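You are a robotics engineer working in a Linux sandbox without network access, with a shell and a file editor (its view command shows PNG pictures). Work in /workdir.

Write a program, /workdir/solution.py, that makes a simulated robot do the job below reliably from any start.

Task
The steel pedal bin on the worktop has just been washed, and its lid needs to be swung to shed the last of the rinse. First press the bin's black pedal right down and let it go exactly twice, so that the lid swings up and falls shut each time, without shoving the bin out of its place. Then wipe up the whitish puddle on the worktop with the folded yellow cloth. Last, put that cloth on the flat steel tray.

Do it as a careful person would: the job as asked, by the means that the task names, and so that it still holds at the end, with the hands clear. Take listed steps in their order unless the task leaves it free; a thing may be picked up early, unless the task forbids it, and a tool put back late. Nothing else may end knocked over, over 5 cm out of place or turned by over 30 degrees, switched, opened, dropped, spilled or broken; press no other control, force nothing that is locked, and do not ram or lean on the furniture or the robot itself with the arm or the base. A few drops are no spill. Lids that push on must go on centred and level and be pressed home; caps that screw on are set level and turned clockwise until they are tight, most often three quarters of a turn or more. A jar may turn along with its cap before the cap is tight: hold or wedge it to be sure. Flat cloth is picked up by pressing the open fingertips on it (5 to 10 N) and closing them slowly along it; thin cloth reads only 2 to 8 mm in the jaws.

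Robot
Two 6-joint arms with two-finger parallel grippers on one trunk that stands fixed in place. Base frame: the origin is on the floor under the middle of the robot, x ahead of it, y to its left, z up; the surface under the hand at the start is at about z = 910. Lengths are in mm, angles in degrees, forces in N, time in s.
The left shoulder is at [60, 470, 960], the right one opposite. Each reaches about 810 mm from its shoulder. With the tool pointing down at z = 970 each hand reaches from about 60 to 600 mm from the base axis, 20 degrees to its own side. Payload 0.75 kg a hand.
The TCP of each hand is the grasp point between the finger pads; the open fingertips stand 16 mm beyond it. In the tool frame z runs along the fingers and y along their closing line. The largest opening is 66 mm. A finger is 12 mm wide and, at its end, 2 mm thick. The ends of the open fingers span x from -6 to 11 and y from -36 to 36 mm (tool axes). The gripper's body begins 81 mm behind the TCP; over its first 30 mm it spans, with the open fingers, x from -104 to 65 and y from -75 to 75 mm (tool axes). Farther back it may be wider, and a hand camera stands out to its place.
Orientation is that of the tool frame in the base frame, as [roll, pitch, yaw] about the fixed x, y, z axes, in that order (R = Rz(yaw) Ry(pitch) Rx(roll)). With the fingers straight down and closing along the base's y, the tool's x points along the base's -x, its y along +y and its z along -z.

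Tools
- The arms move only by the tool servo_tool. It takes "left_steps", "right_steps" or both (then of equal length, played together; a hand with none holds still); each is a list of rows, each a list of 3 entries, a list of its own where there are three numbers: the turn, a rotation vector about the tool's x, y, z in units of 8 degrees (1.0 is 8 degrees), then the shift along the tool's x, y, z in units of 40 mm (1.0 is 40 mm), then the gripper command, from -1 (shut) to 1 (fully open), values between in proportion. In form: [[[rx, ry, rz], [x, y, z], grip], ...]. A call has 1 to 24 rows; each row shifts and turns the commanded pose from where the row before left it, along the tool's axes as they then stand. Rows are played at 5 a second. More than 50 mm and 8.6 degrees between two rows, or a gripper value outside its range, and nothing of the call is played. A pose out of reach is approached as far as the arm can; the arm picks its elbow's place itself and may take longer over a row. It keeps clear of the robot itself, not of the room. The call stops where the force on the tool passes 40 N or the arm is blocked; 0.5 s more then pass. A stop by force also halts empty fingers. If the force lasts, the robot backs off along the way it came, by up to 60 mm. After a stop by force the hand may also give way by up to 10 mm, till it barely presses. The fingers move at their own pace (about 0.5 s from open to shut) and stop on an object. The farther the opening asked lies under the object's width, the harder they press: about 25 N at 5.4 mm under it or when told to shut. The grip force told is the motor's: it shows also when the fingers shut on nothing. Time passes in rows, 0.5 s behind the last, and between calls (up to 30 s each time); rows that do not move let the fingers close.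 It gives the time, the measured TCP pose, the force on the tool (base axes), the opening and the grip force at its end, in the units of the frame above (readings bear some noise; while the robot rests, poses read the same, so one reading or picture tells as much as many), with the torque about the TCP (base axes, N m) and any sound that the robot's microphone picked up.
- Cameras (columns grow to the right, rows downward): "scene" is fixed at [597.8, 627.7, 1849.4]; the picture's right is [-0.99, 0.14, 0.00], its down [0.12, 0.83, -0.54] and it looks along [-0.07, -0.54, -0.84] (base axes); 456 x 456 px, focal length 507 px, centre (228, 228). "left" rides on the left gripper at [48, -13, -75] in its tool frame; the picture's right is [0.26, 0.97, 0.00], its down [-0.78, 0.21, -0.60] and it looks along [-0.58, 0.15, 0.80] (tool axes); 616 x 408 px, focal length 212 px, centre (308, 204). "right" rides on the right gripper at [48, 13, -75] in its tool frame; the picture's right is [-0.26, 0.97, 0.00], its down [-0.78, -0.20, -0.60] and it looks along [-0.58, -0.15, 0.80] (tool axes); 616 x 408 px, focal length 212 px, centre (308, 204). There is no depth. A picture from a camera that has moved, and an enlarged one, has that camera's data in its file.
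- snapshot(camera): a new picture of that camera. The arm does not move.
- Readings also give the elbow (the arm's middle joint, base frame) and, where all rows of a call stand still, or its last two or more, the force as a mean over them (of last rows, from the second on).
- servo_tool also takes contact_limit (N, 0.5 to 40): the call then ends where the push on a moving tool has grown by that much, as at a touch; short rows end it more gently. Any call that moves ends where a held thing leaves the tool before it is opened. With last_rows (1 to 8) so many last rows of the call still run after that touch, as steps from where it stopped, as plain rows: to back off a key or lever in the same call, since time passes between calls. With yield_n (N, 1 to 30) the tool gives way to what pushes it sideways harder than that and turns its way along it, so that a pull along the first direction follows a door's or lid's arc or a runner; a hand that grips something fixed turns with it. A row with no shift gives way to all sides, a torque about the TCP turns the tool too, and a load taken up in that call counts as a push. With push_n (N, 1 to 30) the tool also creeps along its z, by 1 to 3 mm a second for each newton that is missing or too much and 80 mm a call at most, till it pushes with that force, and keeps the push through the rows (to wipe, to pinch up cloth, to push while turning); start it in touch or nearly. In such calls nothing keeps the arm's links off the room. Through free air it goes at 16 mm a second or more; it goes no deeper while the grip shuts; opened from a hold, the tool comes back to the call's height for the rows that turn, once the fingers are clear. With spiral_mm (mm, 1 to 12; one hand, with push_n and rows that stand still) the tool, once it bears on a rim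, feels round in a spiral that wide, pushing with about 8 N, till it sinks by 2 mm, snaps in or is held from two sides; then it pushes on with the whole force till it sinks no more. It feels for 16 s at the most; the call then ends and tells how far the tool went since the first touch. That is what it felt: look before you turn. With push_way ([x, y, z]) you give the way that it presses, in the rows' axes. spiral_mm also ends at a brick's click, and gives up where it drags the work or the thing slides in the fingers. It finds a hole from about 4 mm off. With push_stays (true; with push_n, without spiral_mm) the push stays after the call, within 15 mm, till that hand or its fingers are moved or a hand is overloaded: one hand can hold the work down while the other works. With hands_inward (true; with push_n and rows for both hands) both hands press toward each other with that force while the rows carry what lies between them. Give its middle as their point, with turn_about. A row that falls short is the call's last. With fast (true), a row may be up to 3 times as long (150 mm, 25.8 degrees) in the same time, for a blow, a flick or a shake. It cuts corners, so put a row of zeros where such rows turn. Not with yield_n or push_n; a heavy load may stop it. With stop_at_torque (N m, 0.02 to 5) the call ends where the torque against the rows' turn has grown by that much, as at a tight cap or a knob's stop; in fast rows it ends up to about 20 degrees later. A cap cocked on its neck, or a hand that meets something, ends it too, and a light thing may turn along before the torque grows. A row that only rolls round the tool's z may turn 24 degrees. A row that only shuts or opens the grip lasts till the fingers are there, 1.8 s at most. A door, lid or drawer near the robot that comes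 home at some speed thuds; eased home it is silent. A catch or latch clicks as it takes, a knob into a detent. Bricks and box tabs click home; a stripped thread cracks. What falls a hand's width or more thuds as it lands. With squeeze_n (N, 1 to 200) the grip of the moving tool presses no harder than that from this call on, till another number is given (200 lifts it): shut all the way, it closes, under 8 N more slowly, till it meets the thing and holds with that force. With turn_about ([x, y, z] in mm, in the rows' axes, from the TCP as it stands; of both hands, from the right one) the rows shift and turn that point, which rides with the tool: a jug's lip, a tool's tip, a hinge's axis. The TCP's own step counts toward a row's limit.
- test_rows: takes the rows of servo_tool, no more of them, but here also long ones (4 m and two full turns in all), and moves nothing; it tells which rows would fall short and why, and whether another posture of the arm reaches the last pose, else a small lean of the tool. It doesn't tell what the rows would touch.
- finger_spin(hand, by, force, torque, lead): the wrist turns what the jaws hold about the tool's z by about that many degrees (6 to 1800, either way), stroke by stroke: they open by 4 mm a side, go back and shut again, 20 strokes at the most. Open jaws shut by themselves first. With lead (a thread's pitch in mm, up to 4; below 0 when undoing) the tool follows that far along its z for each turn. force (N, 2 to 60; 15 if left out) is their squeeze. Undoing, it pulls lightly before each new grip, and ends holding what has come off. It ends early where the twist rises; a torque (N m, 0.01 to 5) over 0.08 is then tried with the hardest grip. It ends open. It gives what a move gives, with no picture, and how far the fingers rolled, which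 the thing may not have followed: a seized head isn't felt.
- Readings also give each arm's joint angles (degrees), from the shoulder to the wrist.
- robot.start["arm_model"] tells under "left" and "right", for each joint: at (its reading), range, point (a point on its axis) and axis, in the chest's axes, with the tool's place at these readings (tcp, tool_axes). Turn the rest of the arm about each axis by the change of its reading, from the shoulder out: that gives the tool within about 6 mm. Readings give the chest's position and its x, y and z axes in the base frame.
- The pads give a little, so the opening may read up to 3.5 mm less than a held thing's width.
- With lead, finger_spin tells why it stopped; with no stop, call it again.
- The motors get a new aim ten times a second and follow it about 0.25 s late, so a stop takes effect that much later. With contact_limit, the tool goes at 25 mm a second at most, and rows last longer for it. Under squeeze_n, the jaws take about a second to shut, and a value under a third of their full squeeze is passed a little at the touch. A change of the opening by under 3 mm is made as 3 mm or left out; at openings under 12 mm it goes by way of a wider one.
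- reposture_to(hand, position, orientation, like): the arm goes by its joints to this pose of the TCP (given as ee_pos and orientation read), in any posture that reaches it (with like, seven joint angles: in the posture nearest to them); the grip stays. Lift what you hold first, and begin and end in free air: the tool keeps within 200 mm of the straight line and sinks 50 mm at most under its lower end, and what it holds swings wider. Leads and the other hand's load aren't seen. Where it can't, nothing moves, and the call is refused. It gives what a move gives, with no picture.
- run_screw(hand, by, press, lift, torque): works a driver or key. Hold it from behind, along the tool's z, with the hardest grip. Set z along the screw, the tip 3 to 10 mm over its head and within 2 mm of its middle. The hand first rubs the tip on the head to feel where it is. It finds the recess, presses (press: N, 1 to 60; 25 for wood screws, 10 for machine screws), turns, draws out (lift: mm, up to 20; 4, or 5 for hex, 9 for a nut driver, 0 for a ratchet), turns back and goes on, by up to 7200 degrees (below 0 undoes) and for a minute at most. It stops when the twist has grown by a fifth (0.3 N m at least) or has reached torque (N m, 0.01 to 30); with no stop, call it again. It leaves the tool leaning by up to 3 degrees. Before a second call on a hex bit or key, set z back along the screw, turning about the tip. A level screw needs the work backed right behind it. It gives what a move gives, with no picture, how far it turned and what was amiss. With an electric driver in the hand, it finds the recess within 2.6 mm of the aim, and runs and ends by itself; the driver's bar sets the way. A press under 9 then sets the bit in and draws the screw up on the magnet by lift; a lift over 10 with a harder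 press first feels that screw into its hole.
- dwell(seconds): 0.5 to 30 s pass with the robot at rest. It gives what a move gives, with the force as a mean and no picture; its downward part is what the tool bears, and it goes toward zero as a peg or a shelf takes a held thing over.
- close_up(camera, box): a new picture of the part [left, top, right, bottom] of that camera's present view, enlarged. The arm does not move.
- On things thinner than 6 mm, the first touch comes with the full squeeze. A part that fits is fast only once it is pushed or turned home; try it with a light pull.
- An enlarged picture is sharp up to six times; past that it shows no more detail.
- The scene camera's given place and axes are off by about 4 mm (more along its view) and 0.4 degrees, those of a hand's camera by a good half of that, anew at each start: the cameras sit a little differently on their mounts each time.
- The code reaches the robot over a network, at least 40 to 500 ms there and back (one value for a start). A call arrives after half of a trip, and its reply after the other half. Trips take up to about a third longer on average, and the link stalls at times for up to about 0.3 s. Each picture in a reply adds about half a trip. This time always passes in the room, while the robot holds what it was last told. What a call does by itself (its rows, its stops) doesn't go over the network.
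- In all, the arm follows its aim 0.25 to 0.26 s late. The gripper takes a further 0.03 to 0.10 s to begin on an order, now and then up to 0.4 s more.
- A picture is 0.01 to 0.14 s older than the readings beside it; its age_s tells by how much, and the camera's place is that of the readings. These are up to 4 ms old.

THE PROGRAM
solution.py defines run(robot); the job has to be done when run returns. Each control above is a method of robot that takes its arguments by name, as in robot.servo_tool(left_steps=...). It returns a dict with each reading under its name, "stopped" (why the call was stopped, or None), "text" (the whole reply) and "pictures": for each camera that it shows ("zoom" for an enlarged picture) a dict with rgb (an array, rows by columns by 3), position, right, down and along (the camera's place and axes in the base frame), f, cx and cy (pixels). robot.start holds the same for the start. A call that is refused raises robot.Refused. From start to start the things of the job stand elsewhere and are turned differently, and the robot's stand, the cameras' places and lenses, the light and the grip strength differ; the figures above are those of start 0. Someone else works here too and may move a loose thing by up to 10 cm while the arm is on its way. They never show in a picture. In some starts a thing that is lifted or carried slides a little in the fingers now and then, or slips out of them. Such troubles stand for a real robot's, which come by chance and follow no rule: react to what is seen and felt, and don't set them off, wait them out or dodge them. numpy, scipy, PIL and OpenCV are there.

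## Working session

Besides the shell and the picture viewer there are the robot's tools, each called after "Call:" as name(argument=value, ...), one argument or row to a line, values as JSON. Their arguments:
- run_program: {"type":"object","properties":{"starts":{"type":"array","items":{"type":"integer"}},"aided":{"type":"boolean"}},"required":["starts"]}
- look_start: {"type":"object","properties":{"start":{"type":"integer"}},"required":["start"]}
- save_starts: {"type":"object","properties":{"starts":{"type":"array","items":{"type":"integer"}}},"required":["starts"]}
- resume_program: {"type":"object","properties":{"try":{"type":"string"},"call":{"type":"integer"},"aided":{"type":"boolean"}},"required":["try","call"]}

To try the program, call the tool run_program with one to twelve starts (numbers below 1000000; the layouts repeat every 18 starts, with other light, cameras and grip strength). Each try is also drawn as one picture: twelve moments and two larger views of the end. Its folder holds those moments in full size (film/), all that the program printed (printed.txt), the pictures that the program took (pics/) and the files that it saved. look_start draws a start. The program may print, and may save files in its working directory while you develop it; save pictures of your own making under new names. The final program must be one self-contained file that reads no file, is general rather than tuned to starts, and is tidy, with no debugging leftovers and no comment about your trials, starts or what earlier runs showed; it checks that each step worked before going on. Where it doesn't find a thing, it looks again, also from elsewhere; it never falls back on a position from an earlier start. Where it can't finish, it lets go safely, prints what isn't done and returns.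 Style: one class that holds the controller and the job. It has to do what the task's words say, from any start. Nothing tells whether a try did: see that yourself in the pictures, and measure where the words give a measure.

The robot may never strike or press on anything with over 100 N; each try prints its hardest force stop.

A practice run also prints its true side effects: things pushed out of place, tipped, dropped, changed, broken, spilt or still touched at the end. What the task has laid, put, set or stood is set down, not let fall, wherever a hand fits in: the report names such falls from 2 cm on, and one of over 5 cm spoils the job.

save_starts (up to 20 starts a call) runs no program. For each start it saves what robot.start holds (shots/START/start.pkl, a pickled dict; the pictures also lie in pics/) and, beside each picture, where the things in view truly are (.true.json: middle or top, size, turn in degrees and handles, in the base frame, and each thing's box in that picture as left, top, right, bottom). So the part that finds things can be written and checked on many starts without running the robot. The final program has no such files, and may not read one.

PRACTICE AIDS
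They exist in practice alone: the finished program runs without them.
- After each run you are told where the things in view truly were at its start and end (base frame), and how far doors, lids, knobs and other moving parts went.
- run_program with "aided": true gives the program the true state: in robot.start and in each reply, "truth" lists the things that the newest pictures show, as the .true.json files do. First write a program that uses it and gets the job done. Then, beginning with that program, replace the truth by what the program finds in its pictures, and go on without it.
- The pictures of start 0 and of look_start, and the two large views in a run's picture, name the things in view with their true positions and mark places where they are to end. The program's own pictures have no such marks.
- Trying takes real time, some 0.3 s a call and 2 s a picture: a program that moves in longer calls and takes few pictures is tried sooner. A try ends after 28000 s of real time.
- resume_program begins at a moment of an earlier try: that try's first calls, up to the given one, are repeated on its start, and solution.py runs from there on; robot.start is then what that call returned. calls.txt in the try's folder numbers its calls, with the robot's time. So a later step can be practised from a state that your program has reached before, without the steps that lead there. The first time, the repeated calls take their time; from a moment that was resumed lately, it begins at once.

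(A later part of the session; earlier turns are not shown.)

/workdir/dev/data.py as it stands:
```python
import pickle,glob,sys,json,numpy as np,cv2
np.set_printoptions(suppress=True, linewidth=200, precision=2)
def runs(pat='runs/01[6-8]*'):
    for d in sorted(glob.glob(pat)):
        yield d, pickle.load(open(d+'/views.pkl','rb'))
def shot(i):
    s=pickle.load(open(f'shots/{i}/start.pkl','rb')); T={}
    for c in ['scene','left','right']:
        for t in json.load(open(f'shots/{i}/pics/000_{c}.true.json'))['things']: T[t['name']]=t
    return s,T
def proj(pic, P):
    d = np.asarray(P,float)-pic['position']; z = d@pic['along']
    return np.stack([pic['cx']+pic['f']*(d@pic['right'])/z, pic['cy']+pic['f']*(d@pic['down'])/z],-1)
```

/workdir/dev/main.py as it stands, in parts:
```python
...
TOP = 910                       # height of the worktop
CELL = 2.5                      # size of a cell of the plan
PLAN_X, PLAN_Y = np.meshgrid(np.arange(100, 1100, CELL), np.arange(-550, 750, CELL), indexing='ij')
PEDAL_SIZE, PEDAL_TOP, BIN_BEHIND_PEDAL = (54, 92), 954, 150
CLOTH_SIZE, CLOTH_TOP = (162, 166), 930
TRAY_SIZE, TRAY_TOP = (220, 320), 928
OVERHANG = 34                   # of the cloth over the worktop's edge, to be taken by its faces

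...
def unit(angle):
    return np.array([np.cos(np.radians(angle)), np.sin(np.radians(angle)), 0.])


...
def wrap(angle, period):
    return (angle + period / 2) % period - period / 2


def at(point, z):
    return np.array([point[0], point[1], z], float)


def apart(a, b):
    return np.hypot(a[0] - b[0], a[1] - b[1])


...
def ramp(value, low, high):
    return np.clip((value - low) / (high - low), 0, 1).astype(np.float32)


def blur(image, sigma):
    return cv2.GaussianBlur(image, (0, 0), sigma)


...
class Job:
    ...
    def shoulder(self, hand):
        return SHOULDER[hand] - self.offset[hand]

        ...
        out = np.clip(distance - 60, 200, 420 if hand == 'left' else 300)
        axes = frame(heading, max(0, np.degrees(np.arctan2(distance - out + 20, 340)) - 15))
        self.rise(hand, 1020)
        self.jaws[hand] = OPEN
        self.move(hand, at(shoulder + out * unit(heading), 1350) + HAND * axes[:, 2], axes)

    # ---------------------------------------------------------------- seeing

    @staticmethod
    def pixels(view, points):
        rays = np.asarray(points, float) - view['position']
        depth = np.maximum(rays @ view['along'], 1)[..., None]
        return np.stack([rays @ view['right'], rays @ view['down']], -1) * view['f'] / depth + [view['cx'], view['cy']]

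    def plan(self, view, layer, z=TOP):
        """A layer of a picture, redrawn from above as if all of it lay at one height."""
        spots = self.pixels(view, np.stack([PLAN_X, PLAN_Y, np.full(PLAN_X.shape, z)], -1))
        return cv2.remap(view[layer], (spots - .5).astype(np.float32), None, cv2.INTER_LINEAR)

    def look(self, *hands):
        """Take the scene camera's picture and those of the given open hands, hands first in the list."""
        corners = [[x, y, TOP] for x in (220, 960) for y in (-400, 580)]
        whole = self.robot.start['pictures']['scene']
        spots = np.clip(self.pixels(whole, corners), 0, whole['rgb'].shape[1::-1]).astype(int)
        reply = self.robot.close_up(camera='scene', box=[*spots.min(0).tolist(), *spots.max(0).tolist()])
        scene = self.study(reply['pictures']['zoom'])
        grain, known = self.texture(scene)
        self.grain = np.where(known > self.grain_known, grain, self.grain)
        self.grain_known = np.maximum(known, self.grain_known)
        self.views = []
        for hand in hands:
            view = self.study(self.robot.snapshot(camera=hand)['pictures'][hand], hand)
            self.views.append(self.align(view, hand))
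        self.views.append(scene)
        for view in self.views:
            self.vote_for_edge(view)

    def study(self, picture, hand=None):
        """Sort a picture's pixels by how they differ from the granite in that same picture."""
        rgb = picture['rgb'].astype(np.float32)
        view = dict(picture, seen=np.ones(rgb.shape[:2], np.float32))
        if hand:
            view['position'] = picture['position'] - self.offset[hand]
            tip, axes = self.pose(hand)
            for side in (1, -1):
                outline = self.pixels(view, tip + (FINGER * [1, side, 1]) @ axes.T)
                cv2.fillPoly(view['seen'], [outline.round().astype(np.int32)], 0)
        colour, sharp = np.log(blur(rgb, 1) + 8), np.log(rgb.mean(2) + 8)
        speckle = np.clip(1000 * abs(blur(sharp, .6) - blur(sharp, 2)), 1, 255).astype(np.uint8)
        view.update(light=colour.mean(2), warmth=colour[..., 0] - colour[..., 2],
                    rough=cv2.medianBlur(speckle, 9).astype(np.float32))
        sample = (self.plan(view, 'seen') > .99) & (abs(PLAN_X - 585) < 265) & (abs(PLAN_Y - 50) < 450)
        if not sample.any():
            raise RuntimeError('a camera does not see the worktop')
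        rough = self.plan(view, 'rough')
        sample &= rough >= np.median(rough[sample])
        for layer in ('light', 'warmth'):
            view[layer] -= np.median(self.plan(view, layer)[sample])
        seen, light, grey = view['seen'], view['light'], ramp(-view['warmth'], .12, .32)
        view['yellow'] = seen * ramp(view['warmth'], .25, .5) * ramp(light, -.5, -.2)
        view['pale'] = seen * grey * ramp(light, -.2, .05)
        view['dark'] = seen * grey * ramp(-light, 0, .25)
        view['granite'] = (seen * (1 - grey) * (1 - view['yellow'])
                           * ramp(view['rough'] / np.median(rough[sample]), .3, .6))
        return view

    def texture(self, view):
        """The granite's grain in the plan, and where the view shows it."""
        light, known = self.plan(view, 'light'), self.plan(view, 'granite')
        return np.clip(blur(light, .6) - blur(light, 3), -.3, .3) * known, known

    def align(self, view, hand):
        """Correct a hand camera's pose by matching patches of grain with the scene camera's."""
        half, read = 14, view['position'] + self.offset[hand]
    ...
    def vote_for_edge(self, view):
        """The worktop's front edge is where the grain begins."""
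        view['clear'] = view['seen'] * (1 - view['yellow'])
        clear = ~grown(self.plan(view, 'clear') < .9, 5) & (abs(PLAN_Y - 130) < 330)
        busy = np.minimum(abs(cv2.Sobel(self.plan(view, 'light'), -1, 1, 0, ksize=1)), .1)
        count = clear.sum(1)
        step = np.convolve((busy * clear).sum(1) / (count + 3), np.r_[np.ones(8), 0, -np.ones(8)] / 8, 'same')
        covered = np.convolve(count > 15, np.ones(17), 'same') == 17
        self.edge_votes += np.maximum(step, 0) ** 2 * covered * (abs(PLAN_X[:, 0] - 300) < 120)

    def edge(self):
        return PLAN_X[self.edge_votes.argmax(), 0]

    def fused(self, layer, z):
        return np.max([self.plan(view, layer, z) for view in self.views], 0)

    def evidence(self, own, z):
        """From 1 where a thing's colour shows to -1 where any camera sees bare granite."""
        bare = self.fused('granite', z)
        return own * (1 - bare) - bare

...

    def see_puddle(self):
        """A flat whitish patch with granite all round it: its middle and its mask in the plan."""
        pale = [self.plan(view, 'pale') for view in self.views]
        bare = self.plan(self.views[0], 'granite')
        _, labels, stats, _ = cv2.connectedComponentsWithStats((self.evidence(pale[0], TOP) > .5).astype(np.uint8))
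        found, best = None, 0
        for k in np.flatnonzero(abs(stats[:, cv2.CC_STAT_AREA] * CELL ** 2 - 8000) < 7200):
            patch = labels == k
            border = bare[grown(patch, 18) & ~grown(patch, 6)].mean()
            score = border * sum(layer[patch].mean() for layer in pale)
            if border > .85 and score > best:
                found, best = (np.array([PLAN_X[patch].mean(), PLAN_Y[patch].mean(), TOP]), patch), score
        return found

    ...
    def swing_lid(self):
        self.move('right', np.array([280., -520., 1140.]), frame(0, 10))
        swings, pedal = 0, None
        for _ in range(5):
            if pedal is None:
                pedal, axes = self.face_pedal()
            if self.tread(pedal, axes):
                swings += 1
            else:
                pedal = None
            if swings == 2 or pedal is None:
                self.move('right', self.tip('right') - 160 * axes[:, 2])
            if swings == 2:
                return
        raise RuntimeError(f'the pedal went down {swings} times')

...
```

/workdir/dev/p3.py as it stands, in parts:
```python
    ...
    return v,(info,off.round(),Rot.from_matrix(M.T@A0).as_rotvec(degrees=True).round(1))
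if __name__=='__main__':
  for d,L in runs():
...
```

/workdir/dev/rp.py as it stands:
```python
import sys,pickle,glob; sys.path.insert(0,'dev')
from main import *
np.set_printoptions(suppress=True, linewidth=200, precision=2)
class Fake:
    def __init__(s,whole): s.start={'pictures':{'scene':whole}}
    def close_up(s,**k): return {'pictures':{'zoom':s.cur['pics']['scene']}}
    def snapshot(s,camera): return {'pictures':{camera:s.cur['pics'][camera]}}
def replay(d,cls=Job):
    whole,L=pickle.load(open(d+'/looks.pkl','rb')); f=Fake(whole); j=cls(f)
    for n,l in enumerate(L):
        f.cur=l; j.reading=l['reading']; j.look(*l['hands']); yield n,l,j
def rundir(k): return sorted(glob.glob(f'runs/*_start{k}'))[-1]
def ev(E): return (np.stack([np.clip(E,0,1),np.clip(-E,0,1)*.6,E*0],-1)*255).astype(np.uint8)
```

Call:
run_program(
  starts=[114,101,102,103,104,105],
)

```text
start 114: the program ran to its end; ended at 164 s after 124 calls; force stops 0; side effects: none; picture: runs/020_start114/film.png
truly, at the start (base frame, mm): pedal middle [600.0, -300.0, 949.0], turned to -0.0 degrees (shut 0.0, open 6.0); folded cleaning cloth middle [391.0, 216.0, 920.0], turned 24.0 degrees; steel serving tray middle [726.0, 161.0, 919.0], turned -24.0 degrees; microwave door middle [577.0, -1064.0, 1064.0], turned to 0.0 degrees (shut 0.0, open 100.0); towel drawer middle [503.0, 250.0, 757.0], slid to 0.0 (shut 0.0, open 360.0)
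truly, at the end (base frame, mm): pedal middle [600.0, -300.0, 949.0], turned to -0.0 degrees (shut 0.0, open 6.0); folded cleaning cloth middle [722.0, 160.0, 924.0], turned -23.0 degrees; steel serving tray middle [720.0, 164.0, 919.0], turned -24.0 degrees; rubbing alcohol bottle cap middle [810.0, 472.0, 1103.0], turned -95.0 degrees; rubbing alcohol bottle middle [810.0, 472.0, 1009.0], turned -95.0 degrees; pedal bin lid middle [749.0, -300.0, 1273.0], turned to -0.0 degrees (shut 0.0, open 94.0)
truly, parts that move: pedal turns from 0 (shut) to 6 (open) degrees: -0 at the start, -0 to 6.5 on the way, -0 at the end; microwave door turns from 0 (shut) to 100 (open) degrees: 0 at the start, 0 to 0 on the way, 0 at the end; towel drawer slides from 0 (shut) to 360 (open) mm: 0 at the start, 0 to 0 on the way, 0 at the end; pedal bin lid turns from 0 (shut) to 94 (open) degrees: -0 at the start, -0 to 45 on the way, -0 at the end; gadget drawer slides from 0 (shut) to 360 (open) mm: 0 at the start, 0 to 0 on the way, 0 at the end
Done: the lid swung twice, the puddle is wiped up and the cloth lies on the tray.
tread:ct tread:ct press931 left0 press931 over27/7 w17 off-8 looks17 t163

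start 101: the program ran to its end; ended at 425 s after 298 calls; force stops 1, the hardest at 40 N; side effects: alcohol bottle was pushed out of place; steel tray was pushed out of place; steel tray is still touched; picture: runs/020_start101/film.png
truly, at the start (base frame, mm): pedal middle [550.0, -150.0, 949.0], turned to -0.0 degrees (shut 0.0, open 6.0); folded cleaning cloth middle [473.0, 288.0, 920.0], turned 123.0 degrees; steel serving tray middle [836.0, 289.0, 919.0], turned 88.0 degrees; microwave door middle [528.0, -913.0, 1064.0], turned to 0.0 degrees (shut 0.0, open 100.0); towel drawer middle [453.0, 400.0, 757.0], slid to 0.0 (shut 0.0, open 360.0); cutlery drawer middle [553.0, -776.0, 757.0], slid to 0.0 (shut 0.0, open 360.0)
truly, at the end (base frame, mm): pedal middle [550.0, -150.0, 949.0], turned to -0.0 degrees (shut 0.0, open 6.0); folded cleaning cloth middle [260.0, 97.0, 932.0], turned 115.0 degrees; steel serving tray middle [214.0, 83.0, 909.0], turned 122.0 degrees; pedal bin lid middle [699.0, -150.0, 1273.0], turned to -0.0 degrees (shut 0.0, open 94.0); pedal bin middle [700.0, -150.0, 1082.0], turned -90.0 degrees
truly, parts that move: pedal turns from 0 (shut) to 6 (open) degrees: -0 at the start, -0 to 6.5 on the way, -0 at the end; microwave door turns from 0 (shut) to 100 (open) degrees: 0 at the start, 0 to 0 on the way, 0 at the end; towel drawer slides from 0 (shut) to 360 (open) mm: 0 at the start, 0 to 0 on the way, 0 at the end; cutlery drawer slides from 0 (shut) to 360 (open) mm: 0 at the start, 0 to 0 on the way, 0 at the end; pedal bin lid turns from 0 (shut) to 94 (open) degrees: -0 at the start, -0 to 41.8 on the way, -0 at the end; gadget drawer slides from 0 (shut) to 360 (open) mm: 0 at the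 start, 0 to 0 on the way, 0 at the end
Not done, as the cloth could not be brought to the edge: put the cloth on the tray
tread:ct tread:ct press930 left0 press929 over39/10 w21 off154 press930 press933 press933 press933 over37/9 w24 STOP:stopped in row 8 (left hand): the force on the tool passed i STOP:stopped in row 1 (left hand): the arm was blocked; the comma off98 press918 press933 press937 press933 press940 press937 looks39 t425

start 102: the program ran to its end; ended at 181 s after 127 calls; force stops 0; side effects: none; picture: runs/020_start102/film.png
truly, at the start (base frame, mm): pedal middle [550.0, -150.0, 949.0], turned to -0.0 degrees (shut 0.0, open 6.0); folded cleaning cloth middle [372.0, 419.0, 920.0], turned -109.0 degrees; steel serving tray middle [775.0, 397.0, 919.0], turned 95.0 degrees
truly, at the end (base frame, mm): pedal middle [550.0, -150.0, 949.0], turned to -0.0 degrees (shut 0.0, open 6.0); folded cleaning cloth middle [776.0, 390.0, 924.0], turned -82.0 degrees; steel serving tray middle [775.0, 397.0, 919.0], turned 95.0 degrees; rubbing alcohol bottle cap middle [760.0, 603.0, 1103.0], turned -95.0 degrees; rubbing alcohol bottle middle [760.0, 603.0, 1009.0], turned -95.0 degrees; pedal bin lid middle [699.0, -150.0, 1273.0], turned to -0.0 degrees (shut 0.0, open 94.0); pedal bin middle [700.0, -150.0, 1082.0], turned -90.0 degrees
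truly, parts that move: pedal turns from 0 (shut) to 6 (open) degrees: -0 at the start, -0 to 6.5 on the way, -0 at the end; pedal bin lid turns from 0 (shut) to 94 (open) degrees: -0 at the start, -0 to 44.5 on the way, -0 at the end; towel drawer slides from 0 (shut) to 360 (open) mm: 0 at the start, 0 to 0 on the way, 0 at the end
Done: the lid swung twice, the puddle is wiped up and the cloth lies on the tray.
tread:ct tread:ct press931 left0 press931 press930 over33/-2 w20 off-21 looks16 t180

start 103: the program ran to its end; ended at 166 s after 132 calls; force stops 0; side effects: none; picture: runs/020_start103/film.png
truly, at the start (base frame, mm): pedal middle [550.0, -100.0, 949.0], turned to -0.0 degrees (shut 0.0, open 6.0); folded cleaning cloth middle [376.0, 260.0, 920.0], turned -41.0 degrees; steel serving tray middle [777.0, 293.0, 919.0], turned 21.0 degrees; microwave door middle [527.0, -864.0, 1064.0], turned to 0.0 degrees (shut 0.0, open 100.0); cutlery drawer middle [553.0, -726.0, 757.0], slid to 0.0 (shut 0.0, open 360.0)
truly, at the end (base frame, mm): pedal middle [550.0, -100.0, 949.0], turned to -0.0 degrees (shut 0.0, open 6.0); folded cleaning cloth middle [778.0, 284.0, 924.0], turned -78.0 degrees; steel serving tray middle [777.0, 293.0, 919.0], turned 21.0 degrees; rubbing alcohol bottle cap middle [760.0, 560.0, 1103.0], turned -95.0 degrees; rubbing alcohol bottle middle [760.0, 560.0, 1009.0], turned -95.0 degrees; pedal bin lid middle [699.0, -100.0, 1273.0], turned to -0.0 degrees (shut 0.0, open 94.0); pedal bin middle [700.0, -100.0, 1082.0], turned -90.0 degrees
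truly, parts that move: pedal turns from 0 (shut) to 6 (open) degrees: -0 at the start, -0 to 6.5 on the way, -0 at the end; microwave door turns from 0 (shut) to 100 (open) degrees: 0 at the start, 0 to 0 on the way, 0 at the end; cutlery drawer slides from 0 (shut) to 360 (open) mm: 0 at the start, 0 to 0 on the way, 0 at the end; pedal bin lid turns from 0 (shut) to 94 (open) degrees: -0 at the start, -0 to 40.2 on the way, -0 at the end
Done: the lid swung twice, the puddle is wiped up and the cloth lies on the tray.
tread:ct tread:ct press931 left0 press931 press931 over35/4 w21 off-6 looks17 t165

start 104: the program ran to its end; ended at 189 s after 125 calls; force stops 0; side effects: none; picture: runs/020_start104/film.png
truly, at the start (base frame, mm): pedal middle [550.0, -250.0, 949.0], turned to -0.0 degrees (shut 0.0, open 6.0); folded cleaning cloth middle [346.0, 251.0, 920.0], turned 97.0 degrees; steel serving tray middle [707.0, 206.0, 919.0], turned 122.0 degrees; microwave door middle [527.0, -1014.0, 1064.0], turned to 0.0 degrees (shut 0.0, open 100.0); cutlery drawer middle [552.0, -876.0, 757.0], slid to 0.0 (shut 0.0, open 360.0); towel drawer middle [453.0, 300.0, 757.0], slid to 0.0 (shut 0.0, open 360.0)
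truly, at the end (base frame, mm): pedal middle [550.0, -250.0, 949.0], turned to -0.0 degrees (shut 0.0, open 6.0); folded cleaning cloth middle [693.0, 212.0, 925.0], turned 41.0 degrees; steel serving tray middle [707.0, 206.0, 919.0], turned 122.0 degrees; rubbing alcohol bottle cap middle [760.0, 462.0, 1103.0], turned -95.0 degrees; rubbing alcohol bottle middle [760.0, 462.0, 1009.0], turned -95.0 degrees; pedal bin lid middle [699.0, -250.0, 1273.0], turned to -0.0 degrees (shut 0.0, open 94.0); pedal bin middle [700.0, -250.0, 1082.0], turned -90.0 degrees
truly, parts that move: pedal turns from 0 (shut) to 6 (open) degrees: -0 at the start, -0 to 6.5 on the way, -0 at the end; microwave door turns from 0 (shut) to 100 (open) degrees: 0 at the start, 0 to 0 on the way, 0 at the end; cutlery drawer slides from 0 (shut) to 360 (open) mm: 0 at the start, 0 to 0 on the way, 0 at the end; towel drawer slides from 0 (shut) to 360 (open) mm: 0 at the start, 0 to 0 on the way, 0 at the end; pedal bin lid turns from 0 (shut) to 94 (open) degrees: -0 at the start, -0 to 43.6 on the way, -0 at the end
Done: the lid swung twice, the puddle is wiped up and the cloth lies on the tray.
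tread:ct tread:ct press929 left0 press929 over35/1 w21 off-14 looks17 t187

start 105: the program ran to its end; ended at 171 s after 128 calls; force stops 0; side effects: none; picture: runs/020_start105/film.png
truly, at the start (base frame, mm): pedal middle [550.0, -150.0, 949.0], turned to -0.0 degrees (shut 0.0, open 6.0); folded cleaning cloth middle [329.0, 342.0, 920.0], turned -105.0 degrees; steel serving tray middle [649.0, 326.0, 919.0], turned 170.0 degrees; microwave door middle [527.0, -914.0, 1064.0], turned to 0.0 degrees (shut 0.0, open 100.0); cutlery drawer middle [553.0, -776.0, 757.0], slid to 0.0 (shut 0.0, open 360.0)
truly, at the end (base frame, mm): pedal middle [550.0, -150.0, 949.0], turned to -0.0 degrees (shut 0.0, open 6.0); folded cleaning cloth middle [658.0, 336.0, 924.0], turned -102.0 degrees; steel serving tray middle [649.0, 326.0, 919.0], turned 170.0 degrees; rubbing alcohol bottle cap middle [760.0, 556.0, 1103.0], turned -95.0 degrees; pedal bin lid middle [699.0, -150.0, 1273.0], turned to -0.0 degrees (shut 0.0, open 94.0); rubbing alcohol bottle middle [760.0, 556.0, 1009.0], turned -95.0 degrees; pedal bin middle [700.0, -150.0, 1082.0], turned -90.0 degrees
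truly, parts that move: pedal turns from 0 (shut) to 6 (open) degrees: -0 at the start, -0 to 6.5 on the way, -0 at the end; microwave door turns from 0 (shut) to 100 (open) degrees: 0 at the start, 0 to 0 on the way, 0 at the end; cutlery drawer slides from 0 (shut) to 360 (open) mm: 0 at the start, 0 to 0 on the way, 0 at the end; pedal bin lid turns from 0 (shut) to 94 (open) degrees: -0 at the start, -0 to 45.9 on the way, -0 at the end; towel drawer slides from 0 (shut) to 360 (open) mm: 0 at the start, 0 to 0 on the way, 0 at the end; gadget drawer slides from 0 (shut) to 360 (open) mm: 0 at the start, 0 to 0 on the way, 0 at the end
Done: the lid swung twice, the puddle is wiped up and the cloth lies on the tray.
tread:ct tread:ct press932 left0 press933 press932 over37/2 w20 off-12 looks17 t170
```

View /workdir/runs/020_start101/film.png

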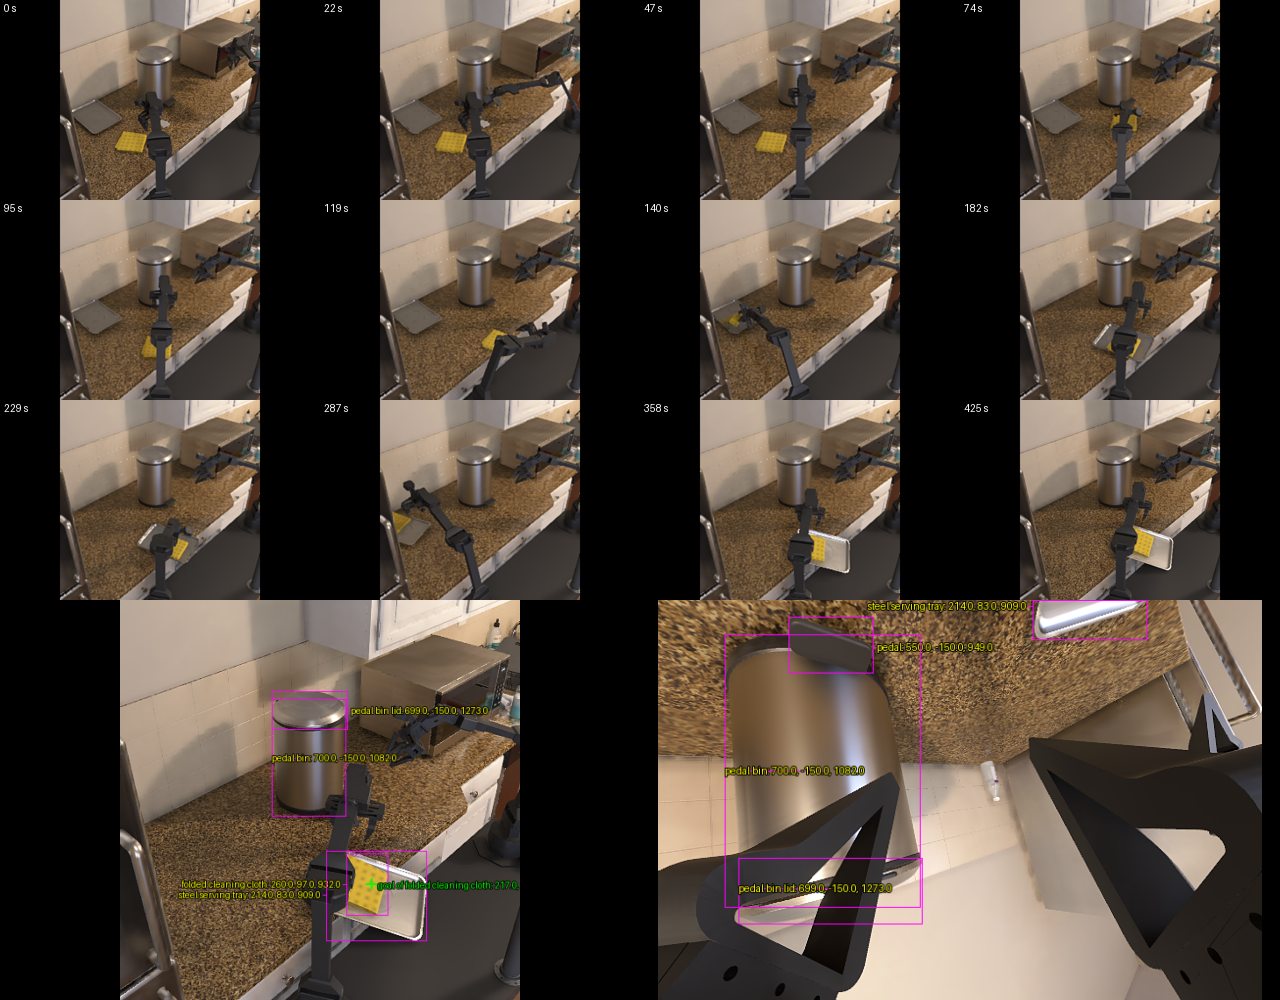

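```bash
cd /workdir && grep -n "" runs/020_start101/log.txt | sed 's/array//g' | awk '/> pick_up/{f=1} f' | cut -c1-110 | head -48; grep "fit (220" runs/020_start101/log.txt
```

```text
110:t116 > pick_up
111:t119     play left 9 None [ 146.   81. 1026.] F [ 0. -2.  4.] w 66.0 {'thud', 'click'} 
112:t120     play left 3 None [147.  83. 938.] F [-2. -4.  5.] w 66.0 {'thud', 'click'} 
113:t122     play left 4 None [202.  94. 912.] F [ -3. -17.  -6.] w 66.0 {'thud', 'click'} 
114:t123     play left 1 None [204.  93. 925.] F [ -2. -11.  -5.] w 66.0 {'thud', 'click'} 
115:t124     play left 2 None [204.  92. 927.] F [ -2. -11.  -4.] w 21.4 {'thud', 'click'} 
116:t126     play left 5 None [237. 100. 962.] F [ -1. -11.  -6.] w 21.1 {'thud', 'click'} 
117:t128     play left 10 None [ 334.  113. 1086.] F [-2.  2. -8.] w 21.1 {'thud', 'click'} 
118:t128 < pick_up w21
119:t128 > lay_down
120:t132     play left 15 None [ 625.  328. 1094.] F [-18.   5.  -6.] w 21.1 {'thud', 'click'} 
121:t132 look 12 ('right',) [([ 8., -5.])] edge 210.0
122:t132   fit (220, 320) [940. 291.] 87 0.89
123:t135     play left 8 None [ 786.  329. 1074.] F [-27.   7.  -5.] w 21.1 {'thud', 'click'} 
124:t136     play left 2 None [ 787.  331. 1059.] F [14. -5.  4.] w 21.1 {'thud', 'click'} 
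125:t137     play left 3 None [ 764.  334. 1022.] F [27. -8. -2.] w 21.1 {'thud', 'click'} 
126:t138     play left 3 None [ 739.  333. 1021.] F [24. -6. -2.] w 21.1 {'thud', 'click'} 
127:t140     play left 3 None [ 715.  334. 1001.] F [21. -6. -3.] w 21.1 {'thud', 'click'} 
128:t141     play left 3 None [694. 335. 978.] F [17. -6. -4.] w 21.1 {'thud', 'click'} 
129:t142     play left 3 None [673. 338. 965.] F [20. -5. -2.] w 21.1 {'thud', 'click'} 
130:t145     play left 9 None [751. 317. 967.] F [-28.   8.  -4.] w 21.1 {'thud', 'click'} 
131:t146     play left 2 None [756. 323. 952.] F [-29.   8.  -3.] w 21.1 {'thud', 'click'} 
132:t147     play left 2 None [757. 324. 952.] F [-29.   8.  -3.] w 36.0 {'thud', 'click'} 
133:t149     play left 6 None [706. 328. 975.] F [26. -8.  1.] w 36.0 {'thud', 'click'} 
134:t151     play left 5 None [ 702.  328. 1084.] F [-10.   3. -10.] w 36.0 {'thud', 'click'} 
135:t151 < lay_down 
136:t153     play left 11 None [ 601.  360. 1189.] F [22. -5. 14.] w 66.0 {'thud', 'click'} 
137:t153 look 13 ('left', 'right') [([16., -3.]), ([ 9., -5.])] edge 210.0
138:t153   fit (220, 320) [990. 340.] 0 0.82
139:t153   fit (162, 166) [809. 307.] 0 0.94
140:t153 > off_tray
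141:t153 < off_tray off154
142:t153 > bring_to_edge
143:t153 > press_cloth
144:t158     play left 15 None [ 659.  393. 1012.] F [-22.  -3.  -4.] w 66.0 {'thud', 'click'} 
145:t158 look 14 ('left',) [([16., -3.])] edge 210.0
146:t158   fit (162, 166) [814. 298.] 4 0.62
147:t161     play left 5 None [717. 321. 949.] F [-28.   2.  -1.] w 0.0 {'thud', 'click'} 
148:t162     play left 5 8 [720. 322. 938.] F [5. 0. 6.] w 0.0 {'thud', 'click'} 
149:t164     play left 5 8 [722. 321. 931.] F [13.  1. 10.] w 0.0 {'thud', 'click'} 
150:t166     play left 5 8 [722. 321. 930.] F [ 8.  2. 12.] w 0.0 {'thud', 'click'} 
151:t166 < press_cloth press930
152:t176     play left 46 7 [173. 123. 907.] F [ 0. 10.  8.] w 0.0 {'thud', 'click'} 
153:t178     play left 5 None [167. 123. 998.] F [ 0. -1. -9.] w 0.0 {'thud', 'click'} 
154:t179     play left 1 None [ 170.  124. 1020.] F [-1.  0. -8.] w 0.0 {'thud', 'click'} 
155:t182     play left 11 None [ 229.  155. 1146.] F [ -8.  13. -13.] w 66.0 {'thud', 'click'} 
156:t182 look 15 ('left',) [([12., -5.])] edge 210.0
157:t182   fit (162, 166) [302. 187.] 20 0.81
t39   fit (220, 320) [816. 296.] 86 1.05
t42   fit (220, 320) [818. 295.] 88 1.08
t132   fit (220, 320) [940. 291.] 87 0.89
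t153   fit (220, 320) [990. 340.] 0 0.82
t258   fit (220, 320) [1060.  158.] 178 0.64
t270   fit (220, 320) [1061.  223.] -2 0.66
```

```bash
cd /workdir && cat > dev/e8.py <<'EOF'
from rp import *
d=rundir(sys.argv[1]); want=list(map(int,sys.argv[2:])); rows=[]
for n,l,j in replay(d):
    if n in want:
        z=926; w=np.s_[:,140:]
        row=[j.plan(v,'rgb',z)[w] for v in j.views]; row+=[row[0]*0]*(3-len(row))
        row.append((np.stack([j.fused('yellow',z),j.fused('granite',z)*.6,j.fused('pale',z)],-1)*255).astype(np.uint8)[w])
        row.append(ev(j.evidence(np.maximum(j.fused('pale',z),j.fused('yellow',z)),z))[w])
        rows.append(np.hstack(row)); print(n,l['hands'],[v['position'] for v in j.views])
    if n>=max(want): break
cv2.imwrite('t.png',np.vstack(rows)[...,::-1])
EOF
python dev/e8.py 101 3 11 12 13
```

```text
3 ('left',) [array([ 477.65,  362.15, 1221.03]), array([-483.5, 1048. , 2076.6])]
11 ('left',) [array([ 190.28,  193.52, 1229.66]), array([-483.5, 1048. , 2076.6])]
12 ('right',) [array([ 274.13, -197.8 , 1231.18]), array([-483.5, 1048. , 2076.6])]
13 ('left', 'right') [array([ 499.96,  366.44, 1225.12]), array([ 273.02, -197.7 , 1231.85]), array([-483.5, 1048. , 2076.6])]
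```

View /workdir/t.png

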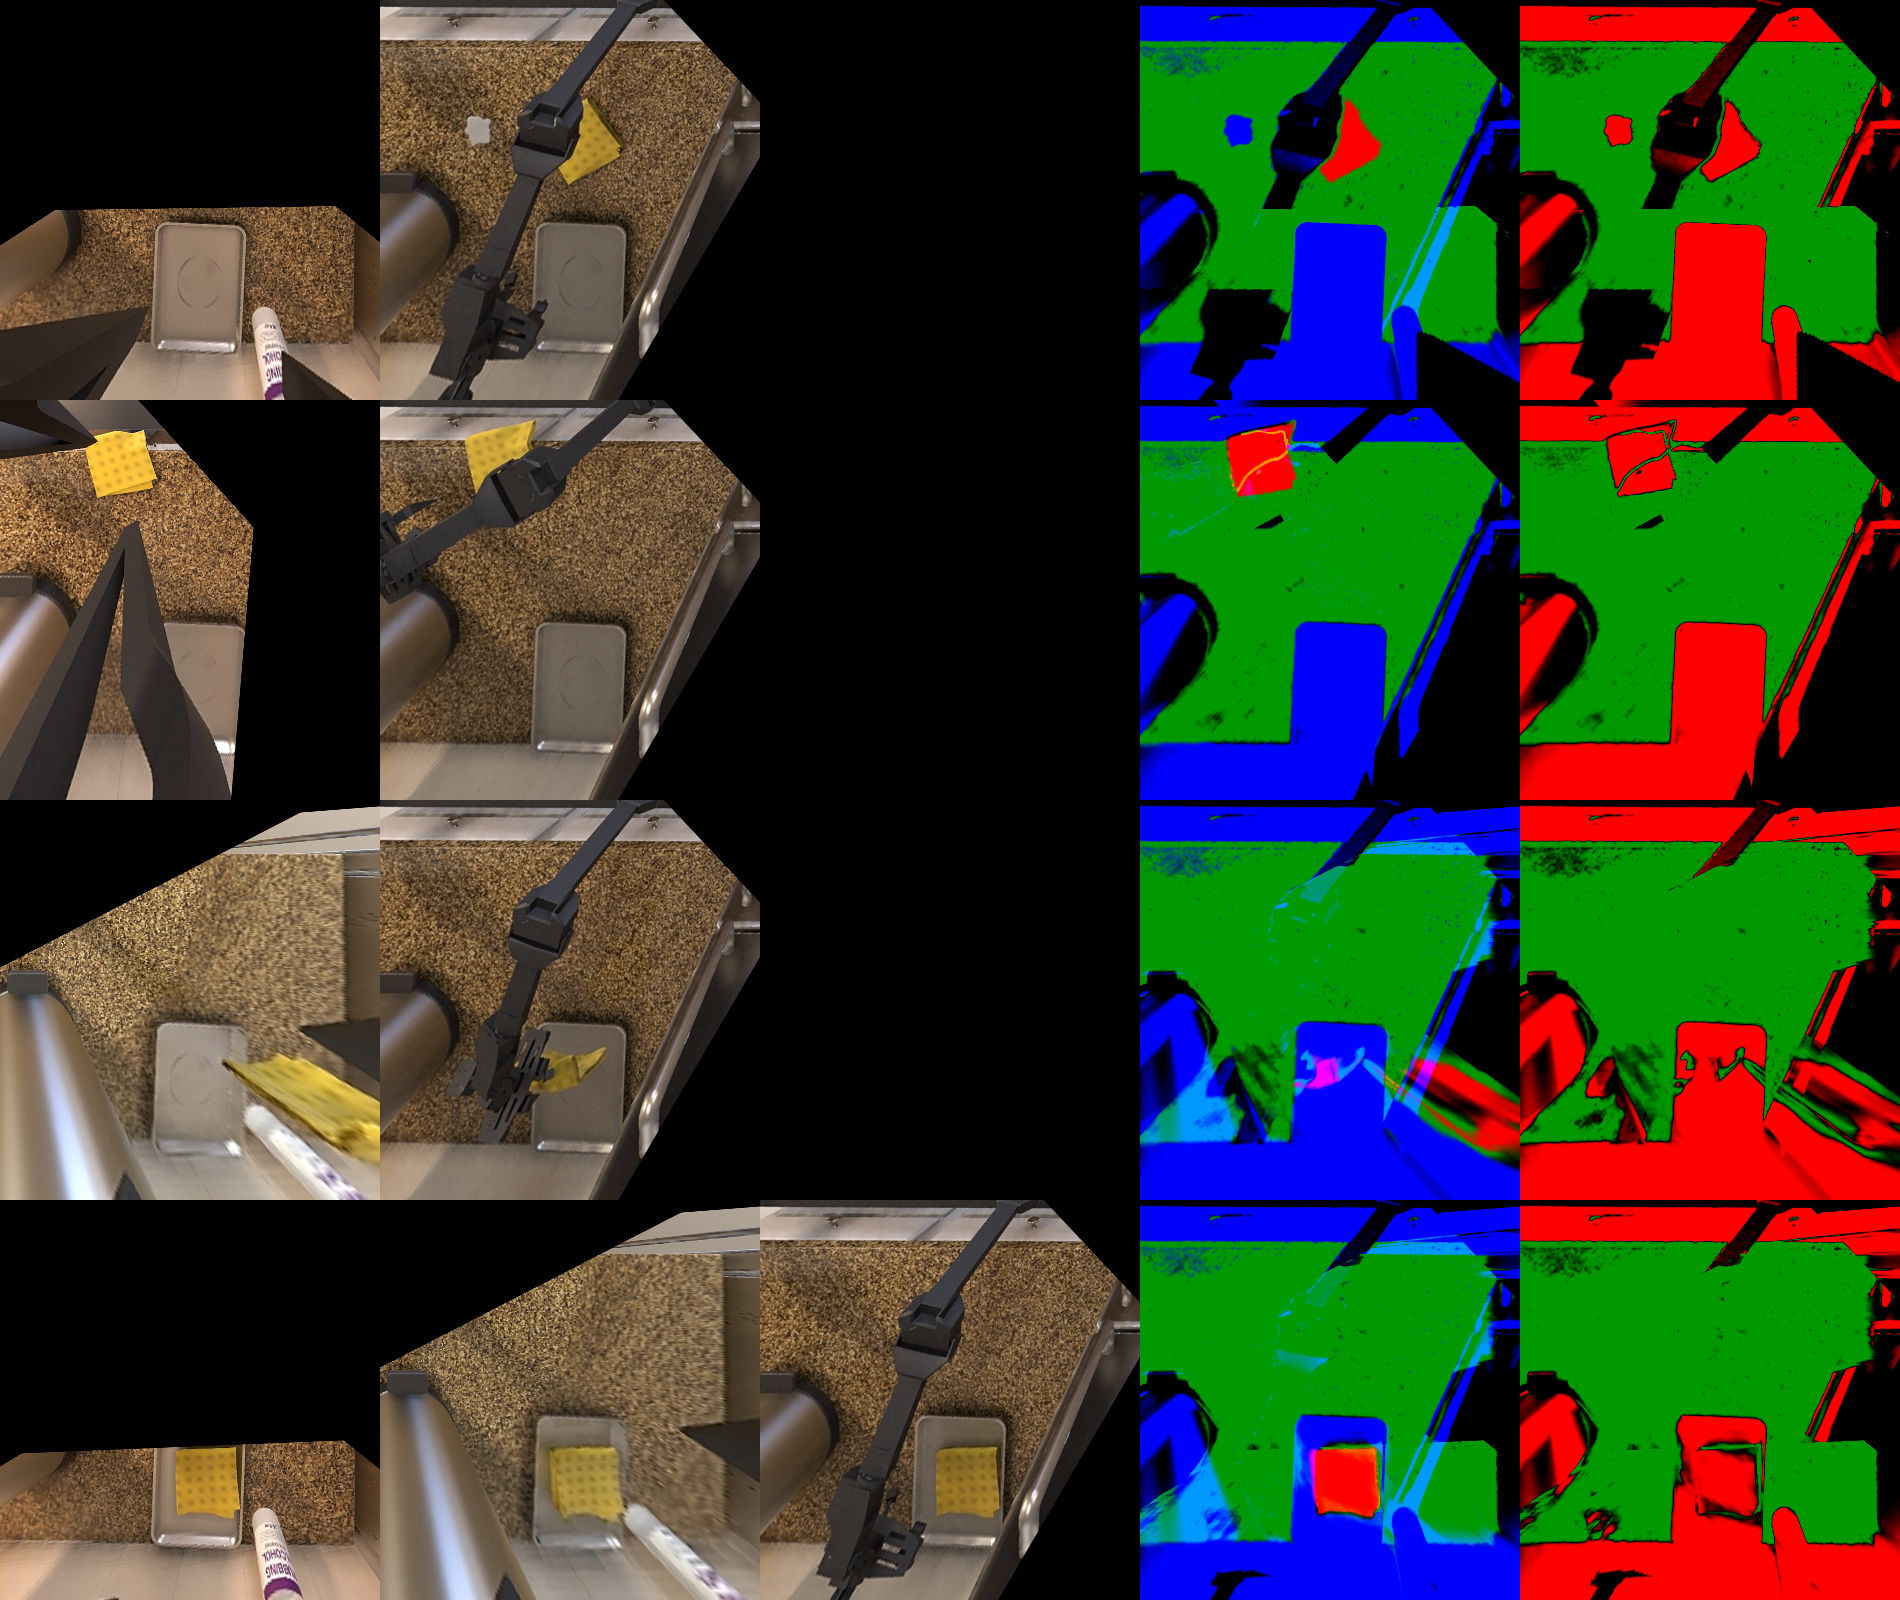

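```bash
cd /workdir && python - <<'EOF'
s=open('dev/main.py').read()
def rep(a,b,cnt=1):
    global s
    assert s.count(a)==cnt,(a,s.count(a)); s=s.replace(a,b)
rep("""        view['granite'] = (seen * (1 - grey) * (1 - view['yellow'])
                           * ramp(view['rough'] / np.median(rough[sample]), .3, .6))
""","""        speckled = seen * (1 - grey) * (1 - view['yellow']) * ramp(view['rough'] / np.median(rough[sample]), .3, .6)
        speckled = cv2.morphologyEx(speckled, cv2.MORPH_CLOSE, np.ones((3, 3)))
        view['granite'] = cv2.morphologyEx(speckled, cv2.MORPH_OPEN, np.ones((7, 7)))
""")
rep('''"""The worktop's front edge is where the grain begins."""''','''"""The worktop's front edge is where the grain begins, seen from above so that its face is hidden."""''')
rep("""        self.edge_votes += np.maximum(step, 0) ** 2 * covered * (abs(PLAN_X[:, 0] - 300) < 120)
""","""        x = PLAN_X[:, 0]
        above = x - view['position'][0] < .15 * (view['position'][2] - TOP)
        self.edge_votes += np.maximum(step, 0) ** 2 * covered * above * (abs(x - 300) < 120)
""")
a=s.index("    @staticmethod\n    def stencil"); b=s.index("    def see_puddle")
s=s[:a]+'''    @staticmethod
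    def stencils(dx, dy, yaw, size):
        """Weights for the mean over a rectangle and for the mean over a band around it."""
        c, s, _ = unit(yaw)
        inward = np.minimum(size[0] / 2 - abs(c * dx + s * dy), size[1] / 2 - abs(c * dy - s * dx))
        inside = ramp(inward, -CELL, CELL)
        band = ramp(inward + BAND, -CELL, CELL) - inside
        return inside * CELL ** 2 / np.prod(size), band * CELL ** 2 / (2 * BAND * (sum(size) + 2 * BAND))

    def rate(self, maps, size, x, y, yaw):
        """How well a rectangle suits a pair of maps, one for its inside and one for the band: 2 at best."""
        radius = np.hypot(*size) / 2 + 2 * BAND
        near = np.ix_(abs(PLAN_X[:, 0] - x) < radius, abs(PLAN_Y[0] - y) < radius)
        weights = self.stencils(PLAN_X[near] - x, PLAN_Y[near] - y, yaw, size)
        return sum((layer[near] * weight).sum() for layer, weight in zip(maps, weights))

    def fit(self, maps, size, yaws, allowed):
        """The rectangle that suits the maps best: its middle, yaw and rating."""
        radius = int((np.hypot(*size) / 2 + 2 * BAND) / CELL / 2)
        steps = np.arange(-radius, radius + 1) * 2 * CELL
        coarse = [blur(layer, 1)[::2, ::2] for layer in maps]
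        ratings = np.array([sum(cv2.filter2D(layer, -1, weight, borderType=cv2.BORDER_CONSTANT)
                                for layer, weight in zip(coarse, self.stencils(steps[:, None], steps, yaw, size)))
                            for yaw in yaws])
        k, i, j = np.unravel_index(np.where(allowed[::2, ::2], ratings, -9).argmax(), ratings.shape)
        guess = np.array([PLAN_X[2 * i, 0], PLAN_Y[0, 2 * j], yaws[k]])
        best = minimize(lambda pose: -self.rate(maps, size, *pose), guess, method='Nelder-Mead',
                        options={'initial_simplex': guess + 4 * np.eye(4, 3, -1), 'xatol': .3, 'fatol': 1e-3})
        return at(best.x, TOP), best.x[2], -best.fun

    def see_pedal(self):
        """A dark plate with bare worktop before it and the bin right behind it."""
        z = PEDAL_TOP - 3
        bare = self.fused('granite', z)
        around = cv2.blur(bare, (61, 61))
        behind, before = (np.roll(around, int(shift / CELL), 0) for shift in (-BIN_BEHIND_PEDAL, 110))
        maps = self.evidence(self.plan(self.views[0], 'dark', z), z), bare
        middle, yaw, rating = self.fit(maps, PEDAL_SIZE, [-15, 0, 15], (behind < .1) & (before > .3))
        return (middle, yaw) if rating > 1.1 else None

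    def see_cloth(self):
        z = CLOTH_TOP - 8
        yellow = self.evidence(self.fused('yellow', z), z)
        middle, yaw, rating = self.fit((yellow, 1 - np.maximum(yellow, 0)), CLOTH_SIZE, range(0, 90, 10), PLAN_X > 0)
        if rating < 1.5:
            return None
        self.cloth = middle, yaw
        return self.cloth

    def see_tray(self):
        """A large pale rectangle in the granite. A known tray has moved only if that is plain to see."""
        z = TRAY_TOP - 2
        maps = self.evidence(np.maximum(self.fused('pale', z), self.fused('yellow', z)), z), self.fused('granite', z)
        allowed = apart((PLAN_X, PLAN_Y), self.shoulder('left')) < 920
        middle, yaw, rating = self.fit(maps, TRAY_SIZE, range(0, 180, 10), allowed)
        return (middle, yaw) if rating > 1.45 else None

'''+s[b:]
rep("OVERHANG = 34 ","BAND = 20                       # around a thing, where the worktop should show\nOVERHANG = 34 ")
open('dev/main.py','w').write(s)
EOF
cat > dev/e9.py <<'EOF'
from rp import *
from data import shot
from multiprocessing import Pool
class J(Job):
    def fit(s,*a): s.last=super().fit(*a); return s.last
def one(k):
    T=shot(int(k)%18)[1]; out=[f'== {k}']; P=T['pedal']['centre']; tr=T['steel serving tray']; o={'P':[], 'T':[], 'C':[], 'E':[], 'W':[]}
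    for n,l,j in replay(rundir(k),J):
        if n>17: break
        off=j.offset[l['hands'][0]]
        if 'face_pedal' in l['by']:
            j.see_pedal(); m,y,r=j.last; e=m+off-P; o['P'].append(f'{e[0]:.0f},{e[1]:.0f},{y:.0f}:{r:.2f}')
        else:
            j.see_tray(); m,y,r=j.last; e=m+off-tr['centre']; o['T'].append(f'{n}[{np.hypot(*e[:2]):.0f},{wrap(y-tr["yaw"],180):.0f}:{r:.2f}]')
            j.see_cloth(); o['C'].append(f'{n}:{j.last[2]:.2f}')
            w=j.see_puddle()
            if w: o['W'].append(f'{n}:{(w[0]+off-P)[:2].round()}{w[1].sum()*6.25:.0f}')
        o['E'].append(f'{j.edge()+off[0]-P[0]+310:.0f}')
    return '\n'.join(out+[f' {a} '+' '.join(b) for a,b in o.items()])
if __name__=='__main__':
    cv2.setNumThreads(1)
    with Pool(6) as p: print('\n'.join(p.map(one,sys.argv[1:])))
EOF
nproc; time python dev/e9.py 101 102 103 104 105 114
```

```text
2
== 101
 P -3,9,0:1.42 8,24,2:1.39
 T 2[16,-3:1.53] 3[7,0:1.57] 4[12,-2:1.53] 5[9,-2:1.55] 6[9,-2:1.54] 7[10,-2:1.53] 8[9,-2:1.52] 9[10,-2:1.55] 10[11,-2:1.52] 11[11,-2:1.53] 12[15,-2:1.47] 13[25,-1:1.49] 14[17,-0:1.21] 15[518,21:1.48] 16[516,22:1.42] 17[557,23:1.44]
 C 2:1.64 3:1.45 4:1.69 5:1.76 6:1.76 7:1.72 8:1.71 9:1.58 10:1.69 11:1.80 12:1.19 13:1.82 14:1.72 15:1.85 16:1.81 17:1.87
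 E 113 113 4 11 8 3 3 2 3 2 2 2 -3 5 5 2 3 2
 W 5:[-101.  174.]3894 6:[-100.  175.]3906
== 102
 P 4,-5,0:1.33 2,-3,-2:1.44
 T 2[10,-0:1.59] 3[3,-0:1.72] 4[12,-0:1.58] 5[14,-1:1.58] 6[14,-1:1.58] 7[8,-1:1.72] 8[4,0:1.56] 9[13,-0:1.61] 10[10,0:1.56] 11[17,0:1.56] 12[14,0:1.56] 13[16,-0:1.59] 14[11,-0:1.43] 15[6,-2:1.58]
 C 2:1.59 3:1.80 4:1.79 5:1.86 6:1.86 7:1.78 8:1.82 9:1.74 10:1.78 11:1.82 12:1.87 13:1.79 14:1.26 15:1.60
 E -1 -1 -0 -2 -6 -7 -6 -6 -2 -7 -1 -9 -4 -9 0 -2
 W 5:[-106.  168.]3938 6:[-106.  167.]3962
== 103
 P 3,-4,2:0.96 4,-2,-0:1.44 2,-2,0:1.42
 T 3[2,-0:1.70] 4[6,-0:1.76] 5[6,0:1.71] 6[8,-0:1.70] 7[7,-0:1.70] 8[6,0:1.70] 9[3,-0:1.68] 10[6,0:1.71] 11[4,-0:1.68] 12[6,-0:1.69] 13[2,-0:1.69] 14[7,-0:1.69] 15[4,-1:1.63] 16[3,0:1.68]
 C 3:1.70 4:1.30 5:1.82 6:1.81 7:1.81 8:1.79 9:1.79 10:1.72 11:1.82 12:1.82 13:1.84 14:1.82 15:1.12 16:1.79
 E -1 -1 -2 -2 -7 -7 -8 -8 -4 -1 -5 -2 -5 -1 -5 1 -4
 W 6:[-106.  166.]3994 7:[-105.  166.]4019
== 104
 P 2,8,2:1.50 -2,7,1:1.50
 T 2[8,-0:1.71] 3[2,-1:1.65] 4[6,-0:1.70] 5[2,0:1.72] 6[7,1:1.62] 7[1,-0:1.70] 8[3,0:1.71] 9[4,0:1.71] 10[6,0:1.70] 11[10,0:1.70] 12[4,-0:1.72] 13[9,0:1.71] 14[6,-0:1.69] 15[5,0:1.65] 16[7,0:1.67]
 C 2:1.74 3:1.48 4:1.79 5:1.80 6:1.37 7:1.82 8:1.81 9:1.81 10:1.80 11:1.77 12:1.77 13:1.79 14:1.82 15:1.52 16:1.83
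 E 7 3 4 7 10 9 7 8 9 10 3 5 0 3 2 -6 -2
 W 8:[-98. 168.]3906 9:[-97. 168.]3900
== 105
 P 0,1,-0:1.38 -1,-11,2:1.47
 T 2[12,-0:1.62] 3[7,-1:1.60] 4[5,-1:1.61] 5[9,-1:1.60] 6[8,-1:1.60] 7[4,-1:1.62] 8[5,-0:1.61] 9[11,-0:1.49] 10[8,-0:1.70] 11[11,-0:1.49] 12[12,-1:1.53] 13[11,-0:1.50] 14[11,-0:1.53] 15[9,1:1.50] 16[7,-1:1.52]
 C 2:1.61 3:1.07 4:1.58 5:1.07 6:1.07 7:1.64 8:1.74 9:1.79 10:1.64 11:1.74 12:1.82 13:1.81 14:1.81 15:1.00 16:1.71
 E -2 -2 -5 4 4 0 1 3 2 2 1 1 -0 1 1 -3 5
 W 5:[-99. 173.]3481 6:[-99. 173.]3500
== 114
 P -3,4,2:1.50 -4,-5,2:1.49
 T 2[14,1:1.71] 3[1,1:1.69] 4[8,0:1.62] 5[9,1:1.65] 6[6,-0:1.63] 7[18,1:1.52] 8[10,-0:1.67] 9[8,0:1.62] 10[10,1:1.66] 11[8,1:1.52] 12[7,1:1.74] 13[8,0:1.58] 14[11,1:1.60] 15[12,1:1.49] 16[4,1:1.72]
 C 2:1.56 3:1.49 4:1.57 5:1.50 6:1.49 7:1.48 8:1.52 9:1.52 10:1.56 11:1.54 12:1.55 13:1.58 14:1.69 15:1.00 16:1.77
 E -1 -2 -6 5 3 0 5 3 -0 3 3 9 3 5 -0 -4 5
 W 8:[-102.  171.]3712 9:[-102.  172.]3769
real	0m37.713s
user	1m2.598s
sys	0m11.304s
```

```bash
cd /workdir && python dev/e8.py 114 3 7 && cp t.png m0.png && python dev/e8.py 105 9 16 && python -c "
import cv2,numpy as np
cv2.imwrite('t.png',np.vstack([cv2.imread('m0.png'),cv2.imread('t.png')]))"
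```

```text
3 ('left',) [array([ 446.67,  234.94, 1209.24]), array([ 465.7, -971.5, 1886.1])]
7 ('left',) [array([ 326.71,  437.35, 1215.08]), array([ 465.7, -971.5, 1886.1])]
9 ('left',) [array([ 329.62,  400.03, 1134.52]), array([  197.3, -1165.7,  2061.7])]
16 ('left', 'right') [array([ 450.76,  351.17, 1227.17]), array([ 287.09, -202.57, 1233.24]), array([  197.3, -1165.7,  2061.7])]
```

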